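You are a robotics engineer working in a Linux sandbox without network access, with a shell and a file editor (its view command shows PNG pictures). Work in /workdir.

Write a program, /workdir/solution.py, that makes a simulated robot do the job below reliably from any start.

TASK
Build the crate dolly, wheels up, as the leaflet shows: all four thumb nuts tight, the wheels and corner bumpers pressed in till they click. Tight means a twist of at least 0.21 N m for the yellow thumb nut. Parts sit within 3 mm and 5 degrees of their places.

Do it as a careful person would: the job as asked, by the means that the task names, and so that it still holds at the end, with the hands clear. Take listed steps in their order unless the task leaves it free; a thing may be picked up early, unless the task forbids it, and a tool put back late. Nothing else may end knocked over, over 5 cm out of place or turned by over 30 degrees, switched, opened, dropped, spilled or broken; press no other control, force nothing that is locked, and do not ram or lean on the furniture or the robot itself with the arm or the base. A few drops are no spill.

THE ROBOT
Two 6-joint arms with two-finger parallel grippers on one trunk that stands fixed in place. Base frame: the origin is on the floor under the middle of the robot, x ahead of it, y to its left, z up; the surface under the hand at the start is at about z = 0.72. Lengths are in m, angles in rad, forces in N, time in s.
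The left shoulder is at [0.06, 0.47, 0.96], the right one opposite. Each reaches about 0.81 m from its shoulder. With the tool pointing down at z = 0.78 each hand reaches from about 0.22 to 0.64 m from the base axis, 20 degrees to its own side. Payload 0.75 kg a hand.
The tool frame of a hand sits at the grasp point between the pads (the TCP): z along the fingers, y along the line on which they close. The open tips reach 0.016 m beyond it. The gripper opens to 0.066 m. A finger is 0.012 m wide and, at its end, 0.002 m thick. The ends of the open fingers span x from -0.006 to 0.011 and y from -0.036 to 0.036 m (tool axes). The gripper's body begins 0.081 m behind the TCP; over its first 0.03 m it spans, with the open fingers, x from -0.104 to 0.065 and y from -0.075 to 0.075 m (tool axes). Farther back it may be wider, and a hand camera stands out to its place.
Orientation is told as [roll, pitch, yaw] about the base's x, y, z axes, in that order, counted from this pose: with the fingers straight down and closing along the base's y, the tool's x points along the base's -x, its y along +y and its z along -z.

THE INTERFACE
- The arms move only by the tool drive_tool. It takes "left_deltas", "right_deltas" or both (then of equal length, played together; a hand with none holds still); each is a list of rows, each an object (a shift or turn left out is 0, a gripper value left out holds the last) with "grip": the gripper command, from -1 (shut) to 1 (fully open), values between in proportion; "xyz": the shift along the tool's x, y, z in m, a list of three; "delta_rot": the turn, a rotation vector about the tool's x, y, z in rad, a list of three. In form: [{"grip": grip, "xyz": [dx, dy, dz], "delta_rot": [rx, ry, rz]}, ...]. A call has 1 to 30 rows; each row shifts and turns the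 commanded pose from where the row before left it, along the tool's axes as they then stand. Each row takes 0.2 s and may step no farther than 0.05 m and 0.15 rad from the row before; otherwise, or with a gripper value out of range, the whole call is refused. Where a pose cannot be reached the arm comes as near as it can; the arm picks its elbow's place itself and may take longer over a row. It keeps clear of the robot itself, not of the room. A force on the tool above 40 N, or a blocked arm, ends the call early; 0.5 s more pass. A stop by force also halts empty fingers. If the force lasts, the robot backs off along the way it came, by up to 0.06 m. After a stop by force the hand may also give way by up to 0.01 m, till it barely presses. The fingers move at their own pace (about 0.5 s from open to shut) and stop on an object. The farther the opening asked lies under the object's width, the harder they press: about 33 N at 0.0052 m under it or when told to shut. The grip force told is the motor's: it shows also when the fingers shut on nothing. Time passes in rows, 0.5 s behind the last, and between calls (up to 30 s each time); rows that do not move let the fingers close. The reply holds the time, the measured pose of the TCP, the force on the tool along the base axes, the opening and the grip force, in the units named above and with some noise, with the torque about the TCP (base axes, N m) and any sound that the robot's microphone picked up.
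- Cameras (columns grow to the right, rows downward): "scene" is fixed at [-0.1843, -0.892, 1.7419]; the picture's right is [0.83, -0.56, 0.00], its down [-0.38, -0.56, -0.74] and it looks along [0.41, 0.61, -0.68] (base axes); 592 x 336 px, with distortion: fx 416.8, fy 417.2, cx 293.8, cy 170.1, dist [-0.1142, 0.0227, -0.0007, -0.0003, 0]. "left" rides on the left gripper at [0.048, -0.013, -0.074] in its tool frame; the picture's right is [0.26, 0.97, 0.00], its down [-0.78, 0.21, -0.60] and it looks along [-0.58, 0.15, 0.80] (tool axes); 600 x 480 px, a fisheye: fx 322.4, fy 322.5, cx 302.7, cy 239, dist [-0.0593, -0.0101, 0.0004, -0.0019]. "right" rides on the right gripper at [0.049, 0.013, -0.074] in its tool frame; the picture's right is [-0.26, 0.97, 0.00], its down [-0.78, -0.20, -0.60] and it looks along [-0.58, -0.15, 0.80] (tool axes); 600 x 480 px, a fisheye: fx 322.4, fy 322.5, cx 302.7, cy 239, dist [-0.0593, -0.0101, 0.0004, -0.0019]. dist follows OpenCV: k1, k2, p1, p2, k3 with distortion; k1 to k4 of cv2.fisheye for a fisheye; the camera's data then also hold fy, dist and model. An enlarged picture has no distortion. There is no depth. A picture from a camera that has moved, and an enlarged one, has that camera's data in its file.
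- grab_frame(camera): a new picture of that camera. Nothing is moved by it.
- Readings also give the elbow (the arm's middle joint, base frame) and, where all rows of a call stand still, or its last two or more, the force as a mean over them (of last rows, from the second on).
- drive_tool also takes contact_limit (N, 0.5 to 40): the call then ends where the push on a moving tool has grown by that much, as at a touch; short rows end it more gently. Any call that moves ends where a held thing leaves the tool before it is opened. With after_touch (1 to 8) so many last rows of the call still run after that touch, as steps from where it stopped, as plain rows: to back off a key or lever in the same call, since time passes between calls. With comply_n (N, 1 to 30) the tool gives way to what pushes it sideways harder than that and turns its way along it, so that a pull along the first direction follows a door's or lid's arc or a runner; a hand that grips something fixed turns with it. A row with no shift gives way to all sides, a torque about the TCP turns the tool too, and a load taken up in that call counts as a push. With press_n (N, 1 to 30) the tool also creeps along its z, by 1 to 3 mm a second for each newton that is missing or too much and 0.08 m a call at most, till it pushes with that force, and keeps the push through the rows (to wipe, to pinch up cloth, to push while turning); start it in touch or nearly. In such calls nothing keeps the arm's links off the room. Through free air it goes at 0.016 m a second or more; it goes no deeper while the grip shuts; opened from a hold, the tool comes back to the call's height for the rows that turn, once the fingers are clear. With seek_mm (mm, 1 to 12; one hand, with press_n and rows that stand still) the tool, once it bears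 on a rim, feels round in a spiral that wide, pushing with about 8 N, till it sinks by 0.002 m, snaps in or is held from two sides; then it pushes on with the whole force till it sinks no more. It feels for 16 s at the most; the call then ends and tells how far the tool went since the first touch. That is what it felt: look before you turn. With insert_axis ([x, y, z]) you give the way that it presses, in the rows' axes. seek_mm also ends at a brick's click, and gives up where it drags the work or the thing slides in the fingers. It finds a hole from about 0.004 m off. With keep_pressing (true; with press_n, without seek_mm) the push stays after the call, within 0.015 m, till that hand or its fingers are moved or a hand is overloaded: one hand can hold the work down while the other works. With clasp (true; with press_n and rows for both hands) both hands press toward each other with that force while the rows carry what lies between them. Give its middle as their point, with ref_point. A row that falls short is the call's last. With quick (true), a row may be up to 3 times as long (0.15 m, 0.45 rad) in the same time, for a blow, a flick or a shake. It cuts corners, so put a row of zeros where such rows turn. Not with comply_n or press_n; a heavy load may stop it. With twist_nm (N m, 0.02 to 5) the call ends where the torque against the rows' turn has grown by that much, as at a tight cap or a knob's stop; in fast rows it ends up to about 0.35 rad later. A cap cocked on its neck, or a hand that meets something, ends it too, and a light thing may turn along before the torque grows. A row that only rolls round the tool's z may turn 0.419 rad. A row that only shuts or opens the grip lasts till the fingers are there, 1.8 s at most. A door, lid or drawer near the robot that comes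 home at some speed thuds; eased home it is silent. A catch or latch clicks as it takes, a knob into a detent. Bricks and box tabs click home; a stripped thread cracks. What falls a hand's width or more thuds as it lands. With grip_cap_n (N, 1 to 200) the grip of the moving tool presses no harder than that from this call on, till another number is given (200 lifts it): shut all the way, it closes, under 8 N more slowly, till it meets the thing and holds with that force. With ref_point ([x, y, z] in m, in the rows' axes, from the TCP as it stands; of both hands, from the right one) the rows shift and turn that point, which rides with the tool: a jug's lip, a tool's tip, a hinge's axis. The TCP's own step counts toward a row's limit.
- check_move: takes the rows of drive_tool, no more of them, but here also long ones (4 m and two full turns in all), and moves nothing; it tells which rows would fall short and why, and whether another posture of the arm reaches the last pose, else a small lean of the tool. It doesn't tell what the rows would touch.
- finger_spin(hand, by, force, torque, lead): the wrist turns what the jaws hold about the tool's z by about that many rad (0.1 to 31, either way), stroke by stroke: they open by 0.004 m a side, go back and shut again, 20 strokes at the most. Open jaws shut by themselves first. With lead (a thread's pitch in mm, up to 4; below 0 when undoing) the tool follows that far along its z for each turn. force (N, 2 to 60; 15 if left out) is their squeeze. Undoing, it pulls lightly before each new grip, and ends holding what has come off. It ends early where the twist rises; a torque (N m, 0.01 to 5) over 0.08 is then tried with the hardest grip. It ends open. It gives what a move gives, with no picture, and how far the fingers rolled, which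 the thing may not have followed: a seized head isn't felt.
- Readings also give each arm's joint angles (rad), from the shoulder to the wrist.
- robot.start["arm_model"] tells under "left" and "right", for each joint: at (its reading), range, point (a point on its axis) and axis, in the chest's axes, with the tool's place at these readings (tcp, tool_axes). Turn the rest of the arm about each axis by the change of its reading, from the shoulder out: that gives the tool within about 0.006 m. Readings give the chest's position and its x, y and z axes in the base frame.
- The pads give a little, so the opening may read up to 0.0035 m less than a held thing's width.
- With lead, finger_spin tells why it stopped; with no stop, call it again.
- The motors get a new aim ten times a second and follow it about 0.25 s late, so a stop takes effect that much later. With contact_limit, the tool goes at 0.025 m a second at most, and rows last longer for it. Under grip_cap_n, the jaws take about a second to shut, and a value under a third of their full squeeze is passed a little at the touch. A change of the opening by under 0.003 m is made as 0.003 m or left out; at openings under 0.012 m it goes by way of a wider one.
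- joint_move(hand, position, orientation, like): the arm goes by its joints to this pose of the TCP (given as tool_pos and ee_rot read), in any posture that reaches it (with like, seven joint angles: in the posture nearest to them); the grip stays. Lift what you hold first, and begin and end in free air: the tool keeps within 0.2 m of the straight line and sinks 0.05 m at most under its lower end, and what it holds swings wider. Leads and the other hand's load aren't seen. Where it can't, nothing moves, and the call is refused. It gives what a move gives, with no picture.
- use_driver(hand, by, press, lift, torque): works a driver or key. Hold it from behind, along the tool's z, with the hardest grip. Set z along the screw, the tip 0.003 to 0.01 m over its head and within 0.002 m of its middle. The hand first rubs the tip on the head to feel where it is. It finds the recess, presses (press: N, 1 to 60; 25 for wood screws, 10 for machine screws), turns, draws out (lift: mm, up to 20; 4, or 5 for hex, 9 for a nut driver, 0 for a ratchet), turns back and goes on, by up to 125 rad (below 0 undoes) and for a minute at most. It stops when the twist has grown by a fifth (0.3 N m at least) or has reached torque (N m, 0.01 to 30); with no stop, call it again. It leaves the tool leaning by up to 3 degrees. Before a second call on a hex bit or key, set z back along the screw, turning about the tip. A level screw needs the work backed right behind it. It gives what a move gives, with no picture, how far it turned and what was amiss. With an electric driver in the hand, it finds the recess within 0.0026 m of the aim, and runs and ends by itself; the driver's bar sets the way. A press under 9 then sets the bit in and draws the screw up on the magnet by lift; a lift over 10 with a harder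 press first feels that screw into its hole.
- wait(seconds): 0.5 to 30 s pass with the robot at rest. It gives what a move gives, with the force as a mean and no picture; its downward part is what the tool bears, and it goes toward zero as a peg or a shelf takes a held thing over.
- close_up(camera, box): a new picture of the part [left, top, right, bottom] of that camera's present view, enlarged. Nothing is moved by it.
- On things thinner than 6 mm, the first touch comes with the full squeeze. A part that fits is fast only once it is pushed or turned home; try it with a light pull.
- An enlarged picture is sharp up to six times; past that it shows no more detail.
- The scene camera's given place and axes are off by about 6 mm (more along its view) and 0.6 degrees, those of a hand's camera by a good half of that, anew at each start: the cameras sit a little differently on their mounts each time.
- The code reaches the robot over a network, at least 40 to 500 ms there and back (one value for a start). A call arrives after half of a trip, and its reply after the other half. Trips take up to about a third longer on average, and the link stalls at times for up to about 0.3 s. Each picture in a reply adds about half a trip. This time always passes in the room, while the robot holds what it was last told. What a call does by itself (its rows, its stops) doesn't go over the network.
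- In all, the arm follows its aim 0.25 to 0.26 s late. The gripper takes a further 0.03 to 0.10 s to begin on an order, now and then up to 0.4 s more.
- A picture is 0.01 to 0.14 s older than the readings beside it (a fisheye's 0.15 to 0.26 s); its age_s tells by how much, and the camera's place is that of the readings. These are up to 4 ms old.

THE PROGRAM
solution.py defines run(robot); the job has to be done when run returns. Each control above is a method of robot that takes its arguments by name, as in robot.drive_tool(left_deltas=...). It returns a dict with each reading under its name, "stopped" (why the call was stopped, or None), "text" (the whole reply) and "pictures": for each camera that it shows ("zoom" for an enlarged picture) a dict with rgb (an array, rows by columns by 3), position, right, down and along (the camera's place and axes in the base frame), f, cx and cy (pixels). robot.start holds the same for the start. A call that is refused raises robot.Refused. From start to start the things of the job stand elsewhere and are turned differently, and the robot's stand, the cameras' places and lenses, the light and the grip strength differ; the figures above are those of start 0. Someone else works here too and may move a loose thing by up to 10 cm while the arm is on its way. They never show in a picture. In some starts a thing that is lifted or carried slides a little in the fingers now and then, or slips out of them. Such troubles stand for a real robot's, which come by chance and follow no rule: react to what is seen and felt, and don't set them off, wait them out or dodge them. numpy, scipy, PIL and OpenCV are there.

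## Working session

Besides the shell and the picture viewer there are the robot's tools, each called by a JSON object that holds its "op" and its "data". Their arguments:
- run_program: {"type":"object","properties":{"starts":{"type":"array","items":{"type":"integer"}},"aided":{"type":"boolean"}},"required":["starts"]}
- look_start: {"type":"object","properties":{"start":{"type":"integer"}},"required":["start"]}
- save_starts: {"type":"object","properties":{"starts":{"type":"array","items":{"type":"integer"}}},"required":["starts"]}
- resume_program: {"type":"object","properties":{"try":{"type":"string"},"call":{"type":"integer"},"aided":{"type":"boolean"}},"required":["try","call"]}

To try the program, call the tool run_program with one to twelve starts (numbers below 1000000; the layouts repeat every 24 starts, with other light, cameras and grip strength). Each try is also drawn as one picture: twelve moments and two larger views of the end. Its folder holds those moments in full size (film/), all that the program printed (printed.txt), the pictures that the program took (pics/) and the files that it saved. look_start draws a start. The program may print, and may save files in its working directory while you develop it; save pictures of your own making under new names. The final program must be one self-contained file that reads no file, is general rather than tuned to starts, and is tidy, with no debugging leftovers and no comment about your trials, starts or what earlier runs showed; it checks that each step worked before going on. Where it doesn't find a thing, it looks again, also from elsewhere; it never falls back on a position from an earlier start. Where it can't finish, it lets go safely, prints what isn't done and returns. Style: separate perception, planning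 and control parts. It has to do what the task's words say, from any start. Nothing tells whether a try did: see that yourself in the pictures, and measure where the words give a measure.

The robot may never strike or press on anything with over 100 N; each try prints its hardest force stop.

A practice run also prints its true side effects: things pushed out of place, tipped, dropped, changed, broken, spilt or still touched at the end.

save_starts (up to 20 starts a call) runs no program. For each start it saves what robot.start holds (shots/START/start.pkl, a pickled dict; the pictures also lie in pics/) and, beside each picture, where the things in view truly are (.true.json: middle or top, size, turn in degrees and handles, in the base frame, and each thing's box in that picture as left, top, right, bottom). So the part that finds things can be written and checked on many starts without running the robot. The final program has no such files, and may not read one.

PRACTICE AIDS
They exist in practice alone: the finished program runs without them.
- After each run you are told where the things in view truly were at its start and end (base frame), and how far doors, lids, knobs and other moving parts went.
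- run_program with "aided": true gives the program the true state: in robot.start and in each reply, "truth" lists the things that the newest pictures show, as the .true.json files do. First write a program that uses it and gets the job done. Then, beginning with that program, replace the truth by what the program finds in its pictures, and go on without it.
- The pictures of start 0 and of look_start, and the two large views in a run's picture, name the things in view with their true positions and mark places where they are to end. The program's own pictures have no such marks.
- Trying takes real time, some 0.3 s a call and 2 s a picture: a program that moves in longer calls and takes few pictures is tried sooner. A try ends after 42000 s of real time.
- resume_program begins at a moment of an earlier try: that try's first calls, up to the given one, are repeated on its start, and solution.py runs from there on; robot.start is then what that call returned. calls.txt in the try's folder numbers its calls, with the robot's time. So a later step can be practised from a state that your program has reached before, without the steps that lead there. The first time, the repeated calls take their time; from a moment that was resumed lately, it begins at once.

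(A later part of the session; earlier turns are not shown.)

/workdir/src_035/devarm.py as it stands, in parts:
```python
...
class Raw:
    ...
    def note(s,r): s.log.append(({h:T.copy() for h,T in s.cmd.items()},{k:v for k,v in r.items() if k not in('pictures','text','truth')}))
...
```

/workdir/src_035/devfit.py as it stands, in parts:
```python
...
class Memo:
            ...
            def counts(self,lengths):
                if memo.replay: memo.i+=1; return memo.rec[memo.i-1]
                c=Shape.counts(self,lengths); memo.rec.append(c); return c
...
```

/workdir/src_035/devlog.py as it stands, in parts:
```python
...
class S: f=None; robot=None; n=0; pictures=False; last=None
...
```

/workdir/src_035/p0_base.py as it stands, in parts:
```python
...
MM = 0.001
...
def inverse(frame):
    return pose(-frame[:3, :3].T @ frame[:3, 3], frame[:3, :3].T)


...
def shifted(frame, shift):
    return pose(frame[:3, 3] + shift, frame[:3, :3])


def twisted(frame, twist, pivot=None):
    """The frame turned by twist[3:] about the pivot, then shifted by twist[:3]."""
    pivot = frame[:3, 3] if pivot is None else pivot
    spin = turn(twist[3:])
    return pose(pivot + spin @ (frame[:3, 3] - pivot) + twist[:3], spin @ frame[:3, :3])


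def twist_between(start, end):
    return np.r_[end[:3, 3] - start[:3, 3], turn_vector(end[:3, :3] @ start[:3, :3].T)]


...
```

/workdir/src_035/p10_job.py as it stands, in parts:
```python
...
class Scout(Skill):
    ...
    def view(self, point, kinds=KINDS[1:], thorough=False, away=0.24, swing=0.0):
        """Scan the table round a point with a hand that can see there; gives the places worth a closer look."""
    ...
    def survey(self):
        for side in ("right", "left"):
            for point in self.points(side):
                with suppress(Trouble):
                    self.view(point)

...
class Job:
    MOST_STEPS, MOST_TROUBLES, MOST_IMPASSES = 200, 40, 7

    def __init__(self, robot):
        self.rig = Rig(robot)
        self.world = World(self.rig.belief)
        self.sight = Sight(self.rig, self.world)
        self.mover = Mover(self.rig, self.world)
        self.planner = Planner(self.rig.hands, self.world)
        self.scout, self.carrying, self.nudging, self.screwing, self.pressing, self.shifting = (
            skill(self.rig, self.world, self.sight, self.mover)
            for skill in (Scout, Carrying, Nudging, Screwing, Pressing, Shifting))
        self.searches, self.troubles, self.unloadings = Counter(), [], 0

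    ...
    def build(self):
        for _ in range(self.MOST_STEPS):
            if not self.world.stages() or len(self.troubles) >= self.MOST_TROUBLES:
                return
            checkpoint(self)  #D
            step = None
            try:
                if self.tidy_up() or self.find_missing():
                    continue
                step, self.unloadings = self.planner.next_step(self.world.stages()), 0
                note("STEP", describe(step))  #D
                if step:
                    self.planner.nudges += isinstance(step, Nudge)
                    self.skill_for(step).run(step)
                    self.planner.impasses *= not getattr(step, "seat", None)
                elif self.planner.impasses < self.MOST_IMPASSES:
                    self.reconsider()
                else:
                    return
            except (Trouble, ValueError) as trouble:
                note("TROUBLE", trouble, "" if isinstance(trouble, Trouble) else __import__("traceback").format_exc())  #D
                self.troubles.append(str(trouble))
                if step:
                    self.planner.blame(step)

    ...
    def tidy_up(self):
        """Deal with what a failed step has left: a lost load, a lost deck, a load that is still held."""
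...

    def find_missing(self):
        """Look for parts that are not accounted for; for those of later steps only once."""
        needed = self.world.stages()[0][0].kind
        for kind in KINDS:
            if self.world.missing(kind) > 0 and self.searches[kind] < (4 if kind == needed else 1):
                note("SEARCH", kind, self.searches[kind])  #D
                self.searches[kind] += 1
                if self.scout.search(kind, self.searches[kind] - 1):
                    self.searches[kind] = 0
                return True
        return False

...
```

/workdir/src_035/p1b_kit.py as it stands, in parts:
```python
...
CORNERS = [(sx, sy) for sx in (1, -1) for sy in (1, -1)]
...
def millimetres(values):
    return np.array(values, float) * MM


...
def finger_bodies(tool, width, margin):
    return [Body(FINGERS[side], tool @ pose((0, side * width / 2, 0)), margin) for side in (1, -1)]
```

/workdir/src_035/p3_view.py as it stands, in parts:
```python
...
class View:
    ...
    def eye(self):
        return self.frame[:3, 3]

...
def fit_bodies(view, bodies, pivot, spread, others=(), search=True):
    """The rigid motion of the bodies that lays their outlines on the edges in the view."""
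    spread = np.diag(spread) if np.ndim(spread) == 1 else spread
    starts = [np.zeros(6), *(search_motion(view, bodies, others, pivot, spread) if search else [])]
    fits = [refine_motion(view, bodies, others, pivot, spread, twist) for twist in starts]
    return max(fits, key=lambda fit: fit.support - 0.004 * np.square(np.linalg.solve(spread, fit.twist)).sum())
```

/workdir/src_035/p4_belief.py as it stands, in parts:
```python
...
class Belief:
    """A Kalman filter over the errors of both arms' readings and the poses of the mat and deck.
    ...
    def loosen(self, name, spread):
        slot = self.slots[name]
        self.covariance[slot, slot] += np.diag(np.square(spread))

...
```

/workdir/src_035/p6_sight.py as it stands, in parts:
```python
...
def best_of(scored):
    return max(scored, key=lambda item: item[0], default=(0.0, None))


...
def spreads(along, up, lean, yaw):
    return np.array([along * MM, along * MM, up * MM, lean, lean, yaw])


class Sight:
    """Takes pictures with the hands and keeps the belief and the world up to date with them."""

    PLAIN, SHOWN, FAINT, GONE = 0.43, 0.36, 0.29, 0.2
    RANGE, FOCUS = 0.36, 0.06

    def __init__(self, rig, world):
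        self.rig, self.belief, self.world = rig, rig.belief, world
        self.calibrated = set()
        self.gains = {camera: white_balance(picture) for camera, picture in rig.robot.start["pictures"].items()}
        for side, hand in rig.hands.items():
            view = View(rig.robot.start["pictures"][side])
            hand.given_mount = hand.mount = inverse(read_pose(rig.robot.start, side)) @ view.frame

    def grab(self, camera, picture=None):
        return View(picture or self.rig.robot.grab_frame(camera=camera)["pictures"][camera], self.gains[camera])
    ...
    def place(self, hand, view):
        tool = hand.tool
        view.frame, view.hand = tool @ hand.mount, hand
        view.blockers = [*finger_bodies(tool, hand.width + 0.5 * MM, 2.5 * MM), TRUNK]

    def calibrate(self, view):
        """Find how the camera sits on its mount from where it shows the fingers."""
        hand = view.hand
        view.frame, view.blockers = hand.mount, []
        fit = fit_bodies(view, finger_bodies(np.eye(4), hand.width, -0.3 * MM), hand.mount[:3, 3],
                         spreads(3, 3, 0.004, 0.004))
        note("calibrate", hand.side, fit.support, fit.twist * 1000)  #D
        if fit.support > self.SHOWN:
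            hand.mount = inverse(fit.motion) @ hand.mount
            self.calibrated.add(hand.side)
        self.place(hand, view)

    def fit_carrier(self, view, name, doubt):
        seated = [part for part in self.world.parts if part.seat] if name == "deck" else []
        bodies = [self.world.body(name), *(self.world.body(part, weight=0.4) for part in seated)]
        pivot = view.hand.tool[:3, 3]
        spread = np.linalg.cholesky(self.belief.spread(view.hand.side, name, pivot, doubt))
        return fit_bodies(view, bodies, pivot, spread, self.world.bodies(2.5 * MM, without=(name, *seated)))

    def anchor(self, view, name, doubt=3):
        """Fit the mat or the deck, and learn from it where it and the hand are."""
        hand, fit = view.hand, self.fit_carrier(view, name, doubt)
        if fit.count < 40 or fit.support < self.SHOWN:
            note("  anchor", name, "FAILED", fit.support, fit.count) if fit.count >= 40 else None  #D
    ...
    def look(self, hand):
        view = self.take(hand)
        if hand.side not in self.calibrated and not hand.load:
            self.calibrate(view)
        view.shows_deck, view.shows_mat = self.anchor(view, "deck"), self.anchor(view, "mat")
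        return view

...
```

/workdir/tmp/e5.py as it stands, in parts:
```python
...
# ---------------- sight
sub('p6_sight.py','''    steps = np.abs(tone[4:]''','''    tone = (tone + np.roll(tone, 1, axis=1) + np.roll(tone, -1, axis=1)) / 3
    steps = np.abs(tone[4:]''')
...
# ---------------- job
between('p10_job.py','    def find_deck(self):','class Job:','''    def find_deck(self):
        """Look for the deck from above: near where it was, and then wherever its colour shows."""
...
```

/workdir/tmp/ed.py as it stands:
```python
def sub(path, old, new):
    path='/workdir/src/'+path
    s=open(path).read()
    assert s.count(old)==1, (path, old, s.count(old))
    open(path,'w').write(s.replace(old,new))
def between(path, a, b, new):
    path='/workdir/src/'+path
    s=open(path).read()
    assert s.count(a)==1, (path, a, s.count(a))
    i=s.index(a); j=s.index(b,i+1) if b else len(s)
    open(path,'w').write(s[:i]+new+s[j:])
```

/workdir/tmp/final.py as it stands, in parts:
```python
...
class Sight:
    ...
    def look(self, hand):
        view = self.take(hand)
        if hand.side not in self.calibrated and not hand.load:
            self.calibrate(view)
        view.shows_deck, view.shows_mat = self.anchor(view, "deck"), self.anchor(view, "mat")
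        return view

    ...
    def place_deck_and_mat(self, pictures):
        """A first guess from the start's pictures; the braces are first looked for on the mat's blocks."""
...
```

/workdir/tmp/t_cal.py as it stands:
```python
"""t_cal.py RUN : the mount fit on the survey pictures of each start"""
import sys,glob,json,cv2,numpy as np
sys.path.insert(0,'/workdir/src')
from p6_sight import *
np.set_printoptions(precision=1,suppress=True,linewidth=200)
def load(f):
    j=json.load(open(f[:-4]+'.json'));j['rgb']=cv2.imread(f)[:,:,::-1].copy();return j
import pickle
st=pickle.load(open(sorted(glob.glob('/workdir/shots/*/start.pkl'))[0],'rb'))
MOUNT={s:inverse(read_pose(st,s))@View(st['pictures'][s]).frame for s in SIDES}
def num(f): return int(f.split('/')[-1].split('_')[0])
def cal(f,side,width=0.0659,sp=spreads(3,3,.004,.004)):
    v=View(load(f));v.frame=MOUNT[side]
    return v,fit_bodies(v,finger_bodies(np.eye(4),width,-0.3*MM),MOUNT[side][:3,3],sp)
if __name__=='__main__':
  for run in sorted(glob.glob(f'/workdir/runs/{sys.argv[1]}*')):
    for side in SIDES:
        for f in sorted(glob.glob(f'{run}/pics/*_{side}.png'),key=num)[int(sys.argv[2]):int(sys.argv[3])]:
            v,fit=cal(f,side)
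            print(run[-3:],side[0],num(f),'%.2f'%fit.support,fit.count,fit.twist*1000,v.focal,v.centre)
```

```bash
cd /workdir/tmp; python3 - <<'E'
from ed import *
sub('p6_sight.py','''    RANGE, FOCUS = 0.36, 0.06
''','''    RANGE, FOCUS = 0.36, 0.06
    MOUNT_GUESSES = millimetres([(0, 0, 0)] + [(4 * sx, 2 * sy, z) for sx, sy in CORNERS for z in (-4, 4)])
    CALIBRATIONS = 3
''')
sub('p6_sight.py','        self.calibrated = set()\n','        self.mount_errors = {side: [] for side in rig.hands}\n')
between('p6_sight.py','    def calibrate(self, view):','    def fit_carrier','''    def calibrate(self, view):
        """Find how the camera sits on its mount from where it shows the fingers; the median of a few views counts."""
        def fitted(guess):
            view.frame, view.blockers = shifted(hand.given_mount, guess), []
            fit = fit_bodies(view, fingers, view.eye, spreads(3, 3, 0.004, 0.004))
            return fit.support, twist_between(hand.given_mount, inverse(fit.motion) @ view.frame)

        hand = view.hand
        fingers = finger_bodies(np.eye(4), hand.width, -0.3 * MM)
        support, error = best_of(map(fitted, self.MOUNT_GUESSES))
        note("calibrate", hand.side, support, error * 1000)  #D
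        if support > self.SHOWN:
            self.mount_errors[hand.side].append(error)
            hand.mount = twisted(hand.given_mount, np.median(self.mount_errors[hand.side], axis=0))
        self.place(hand, view)

    def start_afresh(self):
        """Doubt what has been learned about the cameras and the arms."""
        for side, errors in self.mount_errors.items():
            errors.clear()
            self.belief.loosen(side, 0.25 * np.r_[Belief.OFFSET, Belief.GIVE, Belief.REST])

''')
sub('p6_sight.py','if hand.side not in self.calibrated and not hand.load:','if len(self.mount_errors[hand.side]) < self.CALIBRATIONS and not hand.load:')
sub('p10_job.py','MOST_STEPS, MOST_TROUBLES, MOST_IMPASSES = 200, 40, 7','MOST_STEPS, MOST_TROUBLES, MOST_IMPASSES, PATIENCE = 200, 40, 7, 6')
sub('p10_job.py','self.searches, self.troubles, self.unloadings = Counter(), [], 0','self.searches, self.troubles, self.troubles_in_a_row, self.unloadings = Counter(), [], 0, 0')
sub('p10_job.py','''                    self.planner.impasses *= not getattr(step, "seat", None)
''','''                    if getattr(step, "seat", None):
                        self.planner.impasses = self.troubles_in_a_row = 0
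''')
sub('p10_job.py','''                self.troubles.append(str(trouble))
''','''                self.troubles.append(str(trouble))
                self.troubles_in_a_row += 1
''')
sub('p10_job.py','if self.tidy_up() or self.find_missing():','if self.tidy_up() or self.regain_bearings() or self.find_missing():')
sub('p10_job.py','''    def find_missing(self):''','''    def regain_bearings(self):
        """After many troubles without progress, learn anew where the hands and the things are."""
        if self.troubles_in_a_row < self.PATIENCE:
            return False
        note("AFRESH")  #D
        self.troubles_in_a_row = 0
        self.sight.start_afresh()
        self.scout.survey()
        return True

    def find_missing(self):''')
E
cd ..; for r in runs/035*; do echo "$r $(wc -l < $r/calls.txt) $(grep -h 'Setback\|not heard' $r/printed.txt | tr '\n' ' ')"; done; cat tmp/t_fake.py | head -80
```

```text
runs/035_start142 1502 Setback (1 x): the fork is no longer there. Setback (1 x): stopped in row 13 (right hand): the held thing left the tool. Setback (1 x): the deck has crept out of reach. Setback (1 x): the far right bumper does not go on. 
runs/035_start143 1292 Setback (1 x): the nut is no longer there. 
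runs/035_start144 927 Setback (4 x): stopped in row 2 (left hand): the force on the tool passed its limit at 40 N (the readings are from after the stop). Setback (1 x): stopped in row 1 (left hand): the force on the tool passed its limit at 42 N (the readings are from after the stop). Setback (33 x): something is in the way of the hand. Setback (1 x): the nut lies otherwise than it seemed. Setback (1 x): stopped in row 2 (left hand): the force on the tool passed its limit at 45 N (the readings are from after the stop). 
runs/035_start145 1178 Setback (1 x): the fork has slid too far in the hand. Setback (1 x): the bumper is no longer there. 
runs/035_start146 1148 Setback (1 x): the brace has slid too far in the hand. 
runs/035_start147 1251 Setback (1 x): the nut is no longer there. 
runs/035_start148 1138 Setback (1 x): the bumper is no longer there. 
runs/035_start149 1267 Setback (1 x): stopped in row 7 (right hand): the held thing left the tool. 
runs/035_start150 1300 Setback (1 x): the wheel is no longer there. Setback (1 x): the far left bumper does not go on. 
runs/035_start151 1393 Setback (1 x): the bumper is no longer there. 
runs/035_start152 1222 Setback (1 x): the fork is no longer there. 
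runs/035_start153 1210 
"""smoke test of the control code with an ideal arm and no pictures"""
import sys; sys.path.insert(0,'/workdir/src')
import t_plan, devlog
from t_plan import *
from p10_job import *
import p10_job
class Refused(Exception): pass
class Robot:
    Refused=Refused
    def __init__(s,start):
        s.start=start; s.cmd={k:read_pose(start,k) for k in SIDES}; s.w={k:.066 for k in SIDES}; s._n=0; s._time=0; s.heard=None; s.spun={}; s.tw=0
    def reply(s):
        r=dict(s.start,stopped=None,text='',heard=s.heard,time=s._time); s.heard=None; s._n+=1
        for k in SIDES:
            h=s.job.rig.hands[k]; T=h.chain.forward(h.chain.solve(s.cmd[k])-h.lead(h.goal)) if s.moved.get(k) else h.chain.forward(h.q)
            r[k+'_tool_pos']=T[:3,3]; r[k+'_ee_rot']=Rotation.from_matrix(T[:3,:3]@DOWN).as_euler('xyz'); r[k+'_width']=s.w[k]; r[k+'_finger_force']=33.
            r[k+'_torque']=-s.tw*T[:3,2]; r[k+'_contact_force']=[0,0,0]
        return r
    def joint_move(s,hand,position,orientation,like):
        s.cmd[hand]=pose(position,Rotation.from_euler('xyz',orientation).as_matrix()@DOWN); s.moved={hand:1}; return s.reply()
    def drive_tool(s,quick=False,**kw):
        s.moved={}; st=s.step
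        for k in SIDES:
            rows=kw.get(k+'_deltas')
            if not rows: continue
            assert 1<=len(rows)<=30; s.moved[k]=1
            for row in rows:
                x,r=np.array(row.get('xyz',[0,0,0.])),np.array(row.get('delta_rot',[0,0,0.]))
                assert np.linalg.norm(x)<=.05 and np.linalg.norm(r)<=(.45 if quick else .15),row
                s.cmd[k]=s.cmd[k]@pose(x,turn(r))
                if isinstance(st,Fasten) and st.seat.kind=='nut' and s.w[k]<.03 and k==st.hand.side:
                    s.spun[st.seat]=s.spun.get(st.seat,0)+r[2]; s.tw=max(0,s.spun[st.seat]-37.7)*.75
                if 'grip' in row:
                    assert -1<=row['grip']<=1; s.w[k]=(row['grip']+1)/2*.066; s.tw=0
                    if row['grip']==-1: s.w[k]=st.grip.width-.001 if isinstance(st,Carry) else .011 if isinstance(st,Shift) or k!=st.hand.side else .0285 if st.seat.kind=='nut' else 0
        s._time+=.2*len(rows or kw.get('left_deltas'))+.8
        if sys._getframe(4).f_locals.get('force',0).__class__ is int and sys._getframe(4).f_locals.get('force',0)>20: s.heard='snap'
        return s.reply()
def go(lay):
    rig,w=setup(lay); R=Robot(rig.robot.start); job=Job(R); R.job=job; R.step=None
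    job.rig.belief.frames.update(rig.belief.frames); job.world.parts=w.parts
    for n in('mat','deck'): job.rig.belief.loosen(n,spreads(1,1,.001,.001))
    S=job.sight; S.look=S.look_at_deck=lambda hand:(setattr(R,'_n',R._n+1),setattr(R,'_time',R._time+.5)); S.locate=lambda v,p,w:(w==3 and job.world.put(p,job.world.carrier_frame(R.step.spot.carrier)@R.step.spot.local),True)[1]; S.locate_load=lambda *a:True
    def refit(view,part,spread,frame=None):
        if part.kind=='nut': frame=job.world.deck@shifted(part.seat.local,max(0,7.5-R.spun.get(part.seat,0)/6.283*1.25)*MM*EZ)
        return frame,.6
    S.refit=refit; job.find_missing=lambda:False
    old=job.skill_for
    def sf(step): R.step=step; return old(step)
    job.skill_for=sf; p10_job.checkpoint=lambda j:None
    devlog.S.f=open('fake.txt','w'); devlog.S.robot=R
    for h in job.rig.hands.values(): h.restart()
    job.build(); job.finish(); job.report(); print(lay,'calls',R._n,'time %.0f'%R._time,'troubles',job.troubles)
for a in sys.argv[1:]: go(int(a))
```

```bash
cd /workdir/tmp; cat > t_cal4.py <<'E'
from t_cal import *
from p10_job import *
import devlog; devlog.S.f=sys.stdout
st=pickle.load(open('/workdir/shots/144/start.pkl','rb'))
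class R:
    start=st
    def grab_frame(s,camera): return {'pictures':{camera:load(s.f)}}
r=R();job=Job(r);job.sight.place_deck_and_mat(st['pictures'])
for rep in range(2):
  for f in sorted(glob.glob('/workdir/runs/035_start144/pics/*t.png'),key=num)[2:18]:
    r.f=f;job.sight.look(job.rig.hands[f.split('_')[-1][:-4]])
  job.sight.start_afresh()
E
python3 t_cal4.py | cut -c1-110 | awk 'NR<=14 || /calib/ || /FAIL|doubt/'; python3 t_fake.py 0 1 10 19 | grep -v tightened; cd ..; python3 build.py final tmp/final.py; python3 tmp/lint.py tmp/final.py; awk 'length>120' tmp/final.py; cp -r src src_036; python3 build.py dev
```

```text
 calibrate right 0.89 [ 2.9 -2.2 -1.2 -1.1 -3.3 -0.2]
   anchor deck 0.60 580 [-9.1  5.  -1.4 -5.2 -5.1 21.9] 
   anchor mat 0.52 124 [ 0.1 -0.5  0.2  0.1 -3.1  0.6] 
 calibrate right 0.92 [ 2.8 -2.  -1.3  1.  -2.5  0.7]
   anchor deck 0.63 595 [1.6 1.8 1.4 3.1 3.5 5.9] 
   anchor mat 0.64 274 [-1.7  0.4  0.1 -0.5  2.6  0.3] 
 calibrate right 0.85 [ 2.7 -1.9 -1.3  0.5 -1.5  1.7]
   anchor deck 0.71 76 [ 0.6 -0.6 -0.6 -2.6  5.3  2.8] 
   anchor mat 0.63 294 [ 0.6 -0.6 -0.1 -3.  -3.4  1.7] 
   anchor mat 0.68 83 [-1.7 -2.6 -0.6 -5.9  6.1  1.8] 
   anchor mat 0.46 112 [-0.8  0.4 -0.6  0.8  3.3 -1.7] 
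   anchor deck 0.65 159 [ 0.7  2.  -2.2  0.2  0.9  4.2] 
   anchor mat 0.47 212 [ 0.3 -0.3 -0.  -2.6 -1.1 -3.8] 
   anchor deck 0.64 94 [ -1.8  -1.    0.3   3.5  -1.9 -11.8] 
 calibrate left 0.88 [ 7.7  1.6 -4.1 -0.   4.   3.3]
 calibrate left 0.91 [ 7.8  1.5 -4.2 -1.1  2.9  3.2]
 calibrate left 0.91 [ 7.8  1.4 -4.2 -1.2  2.4  1.7]
 calibrate right 0.89 [ 2.9 -2.2 -1.2 -1.1 -3.3 -0.2]
 calibrate right 0.92 [ 2.8 -2.  -1.3  1.  -2.5  0.7]
 calibrate right 0.85 [ 2.7 -1.9 -1.3  0.5 -1.5  1.7]
 calibrate left 0.88 [ 7.7  1.6 -4.1 -0.   4.   3.3]
 calibrate left 0.91 [ 7.8  1.5 -4.2 -1.1  2.9  3.2]
 calibrate left 0.91 [ 7.8  1.4 -4.2 -1.2  2.4  1.7]
The dolly is built.
0 calls 981 time 1629 troubles []
The dolly is built.
1 calls 981 time 1661 troubles []
The dolly is built.
10 calls 1074 time 1829 troubles []
The dolly is built.
19 calls 1053 time 1798 troubles []
3307 lines
once: ['__len__', '__str__']
undefined: ['refusal']
attr never read: []
twice: []
3420 lines
```

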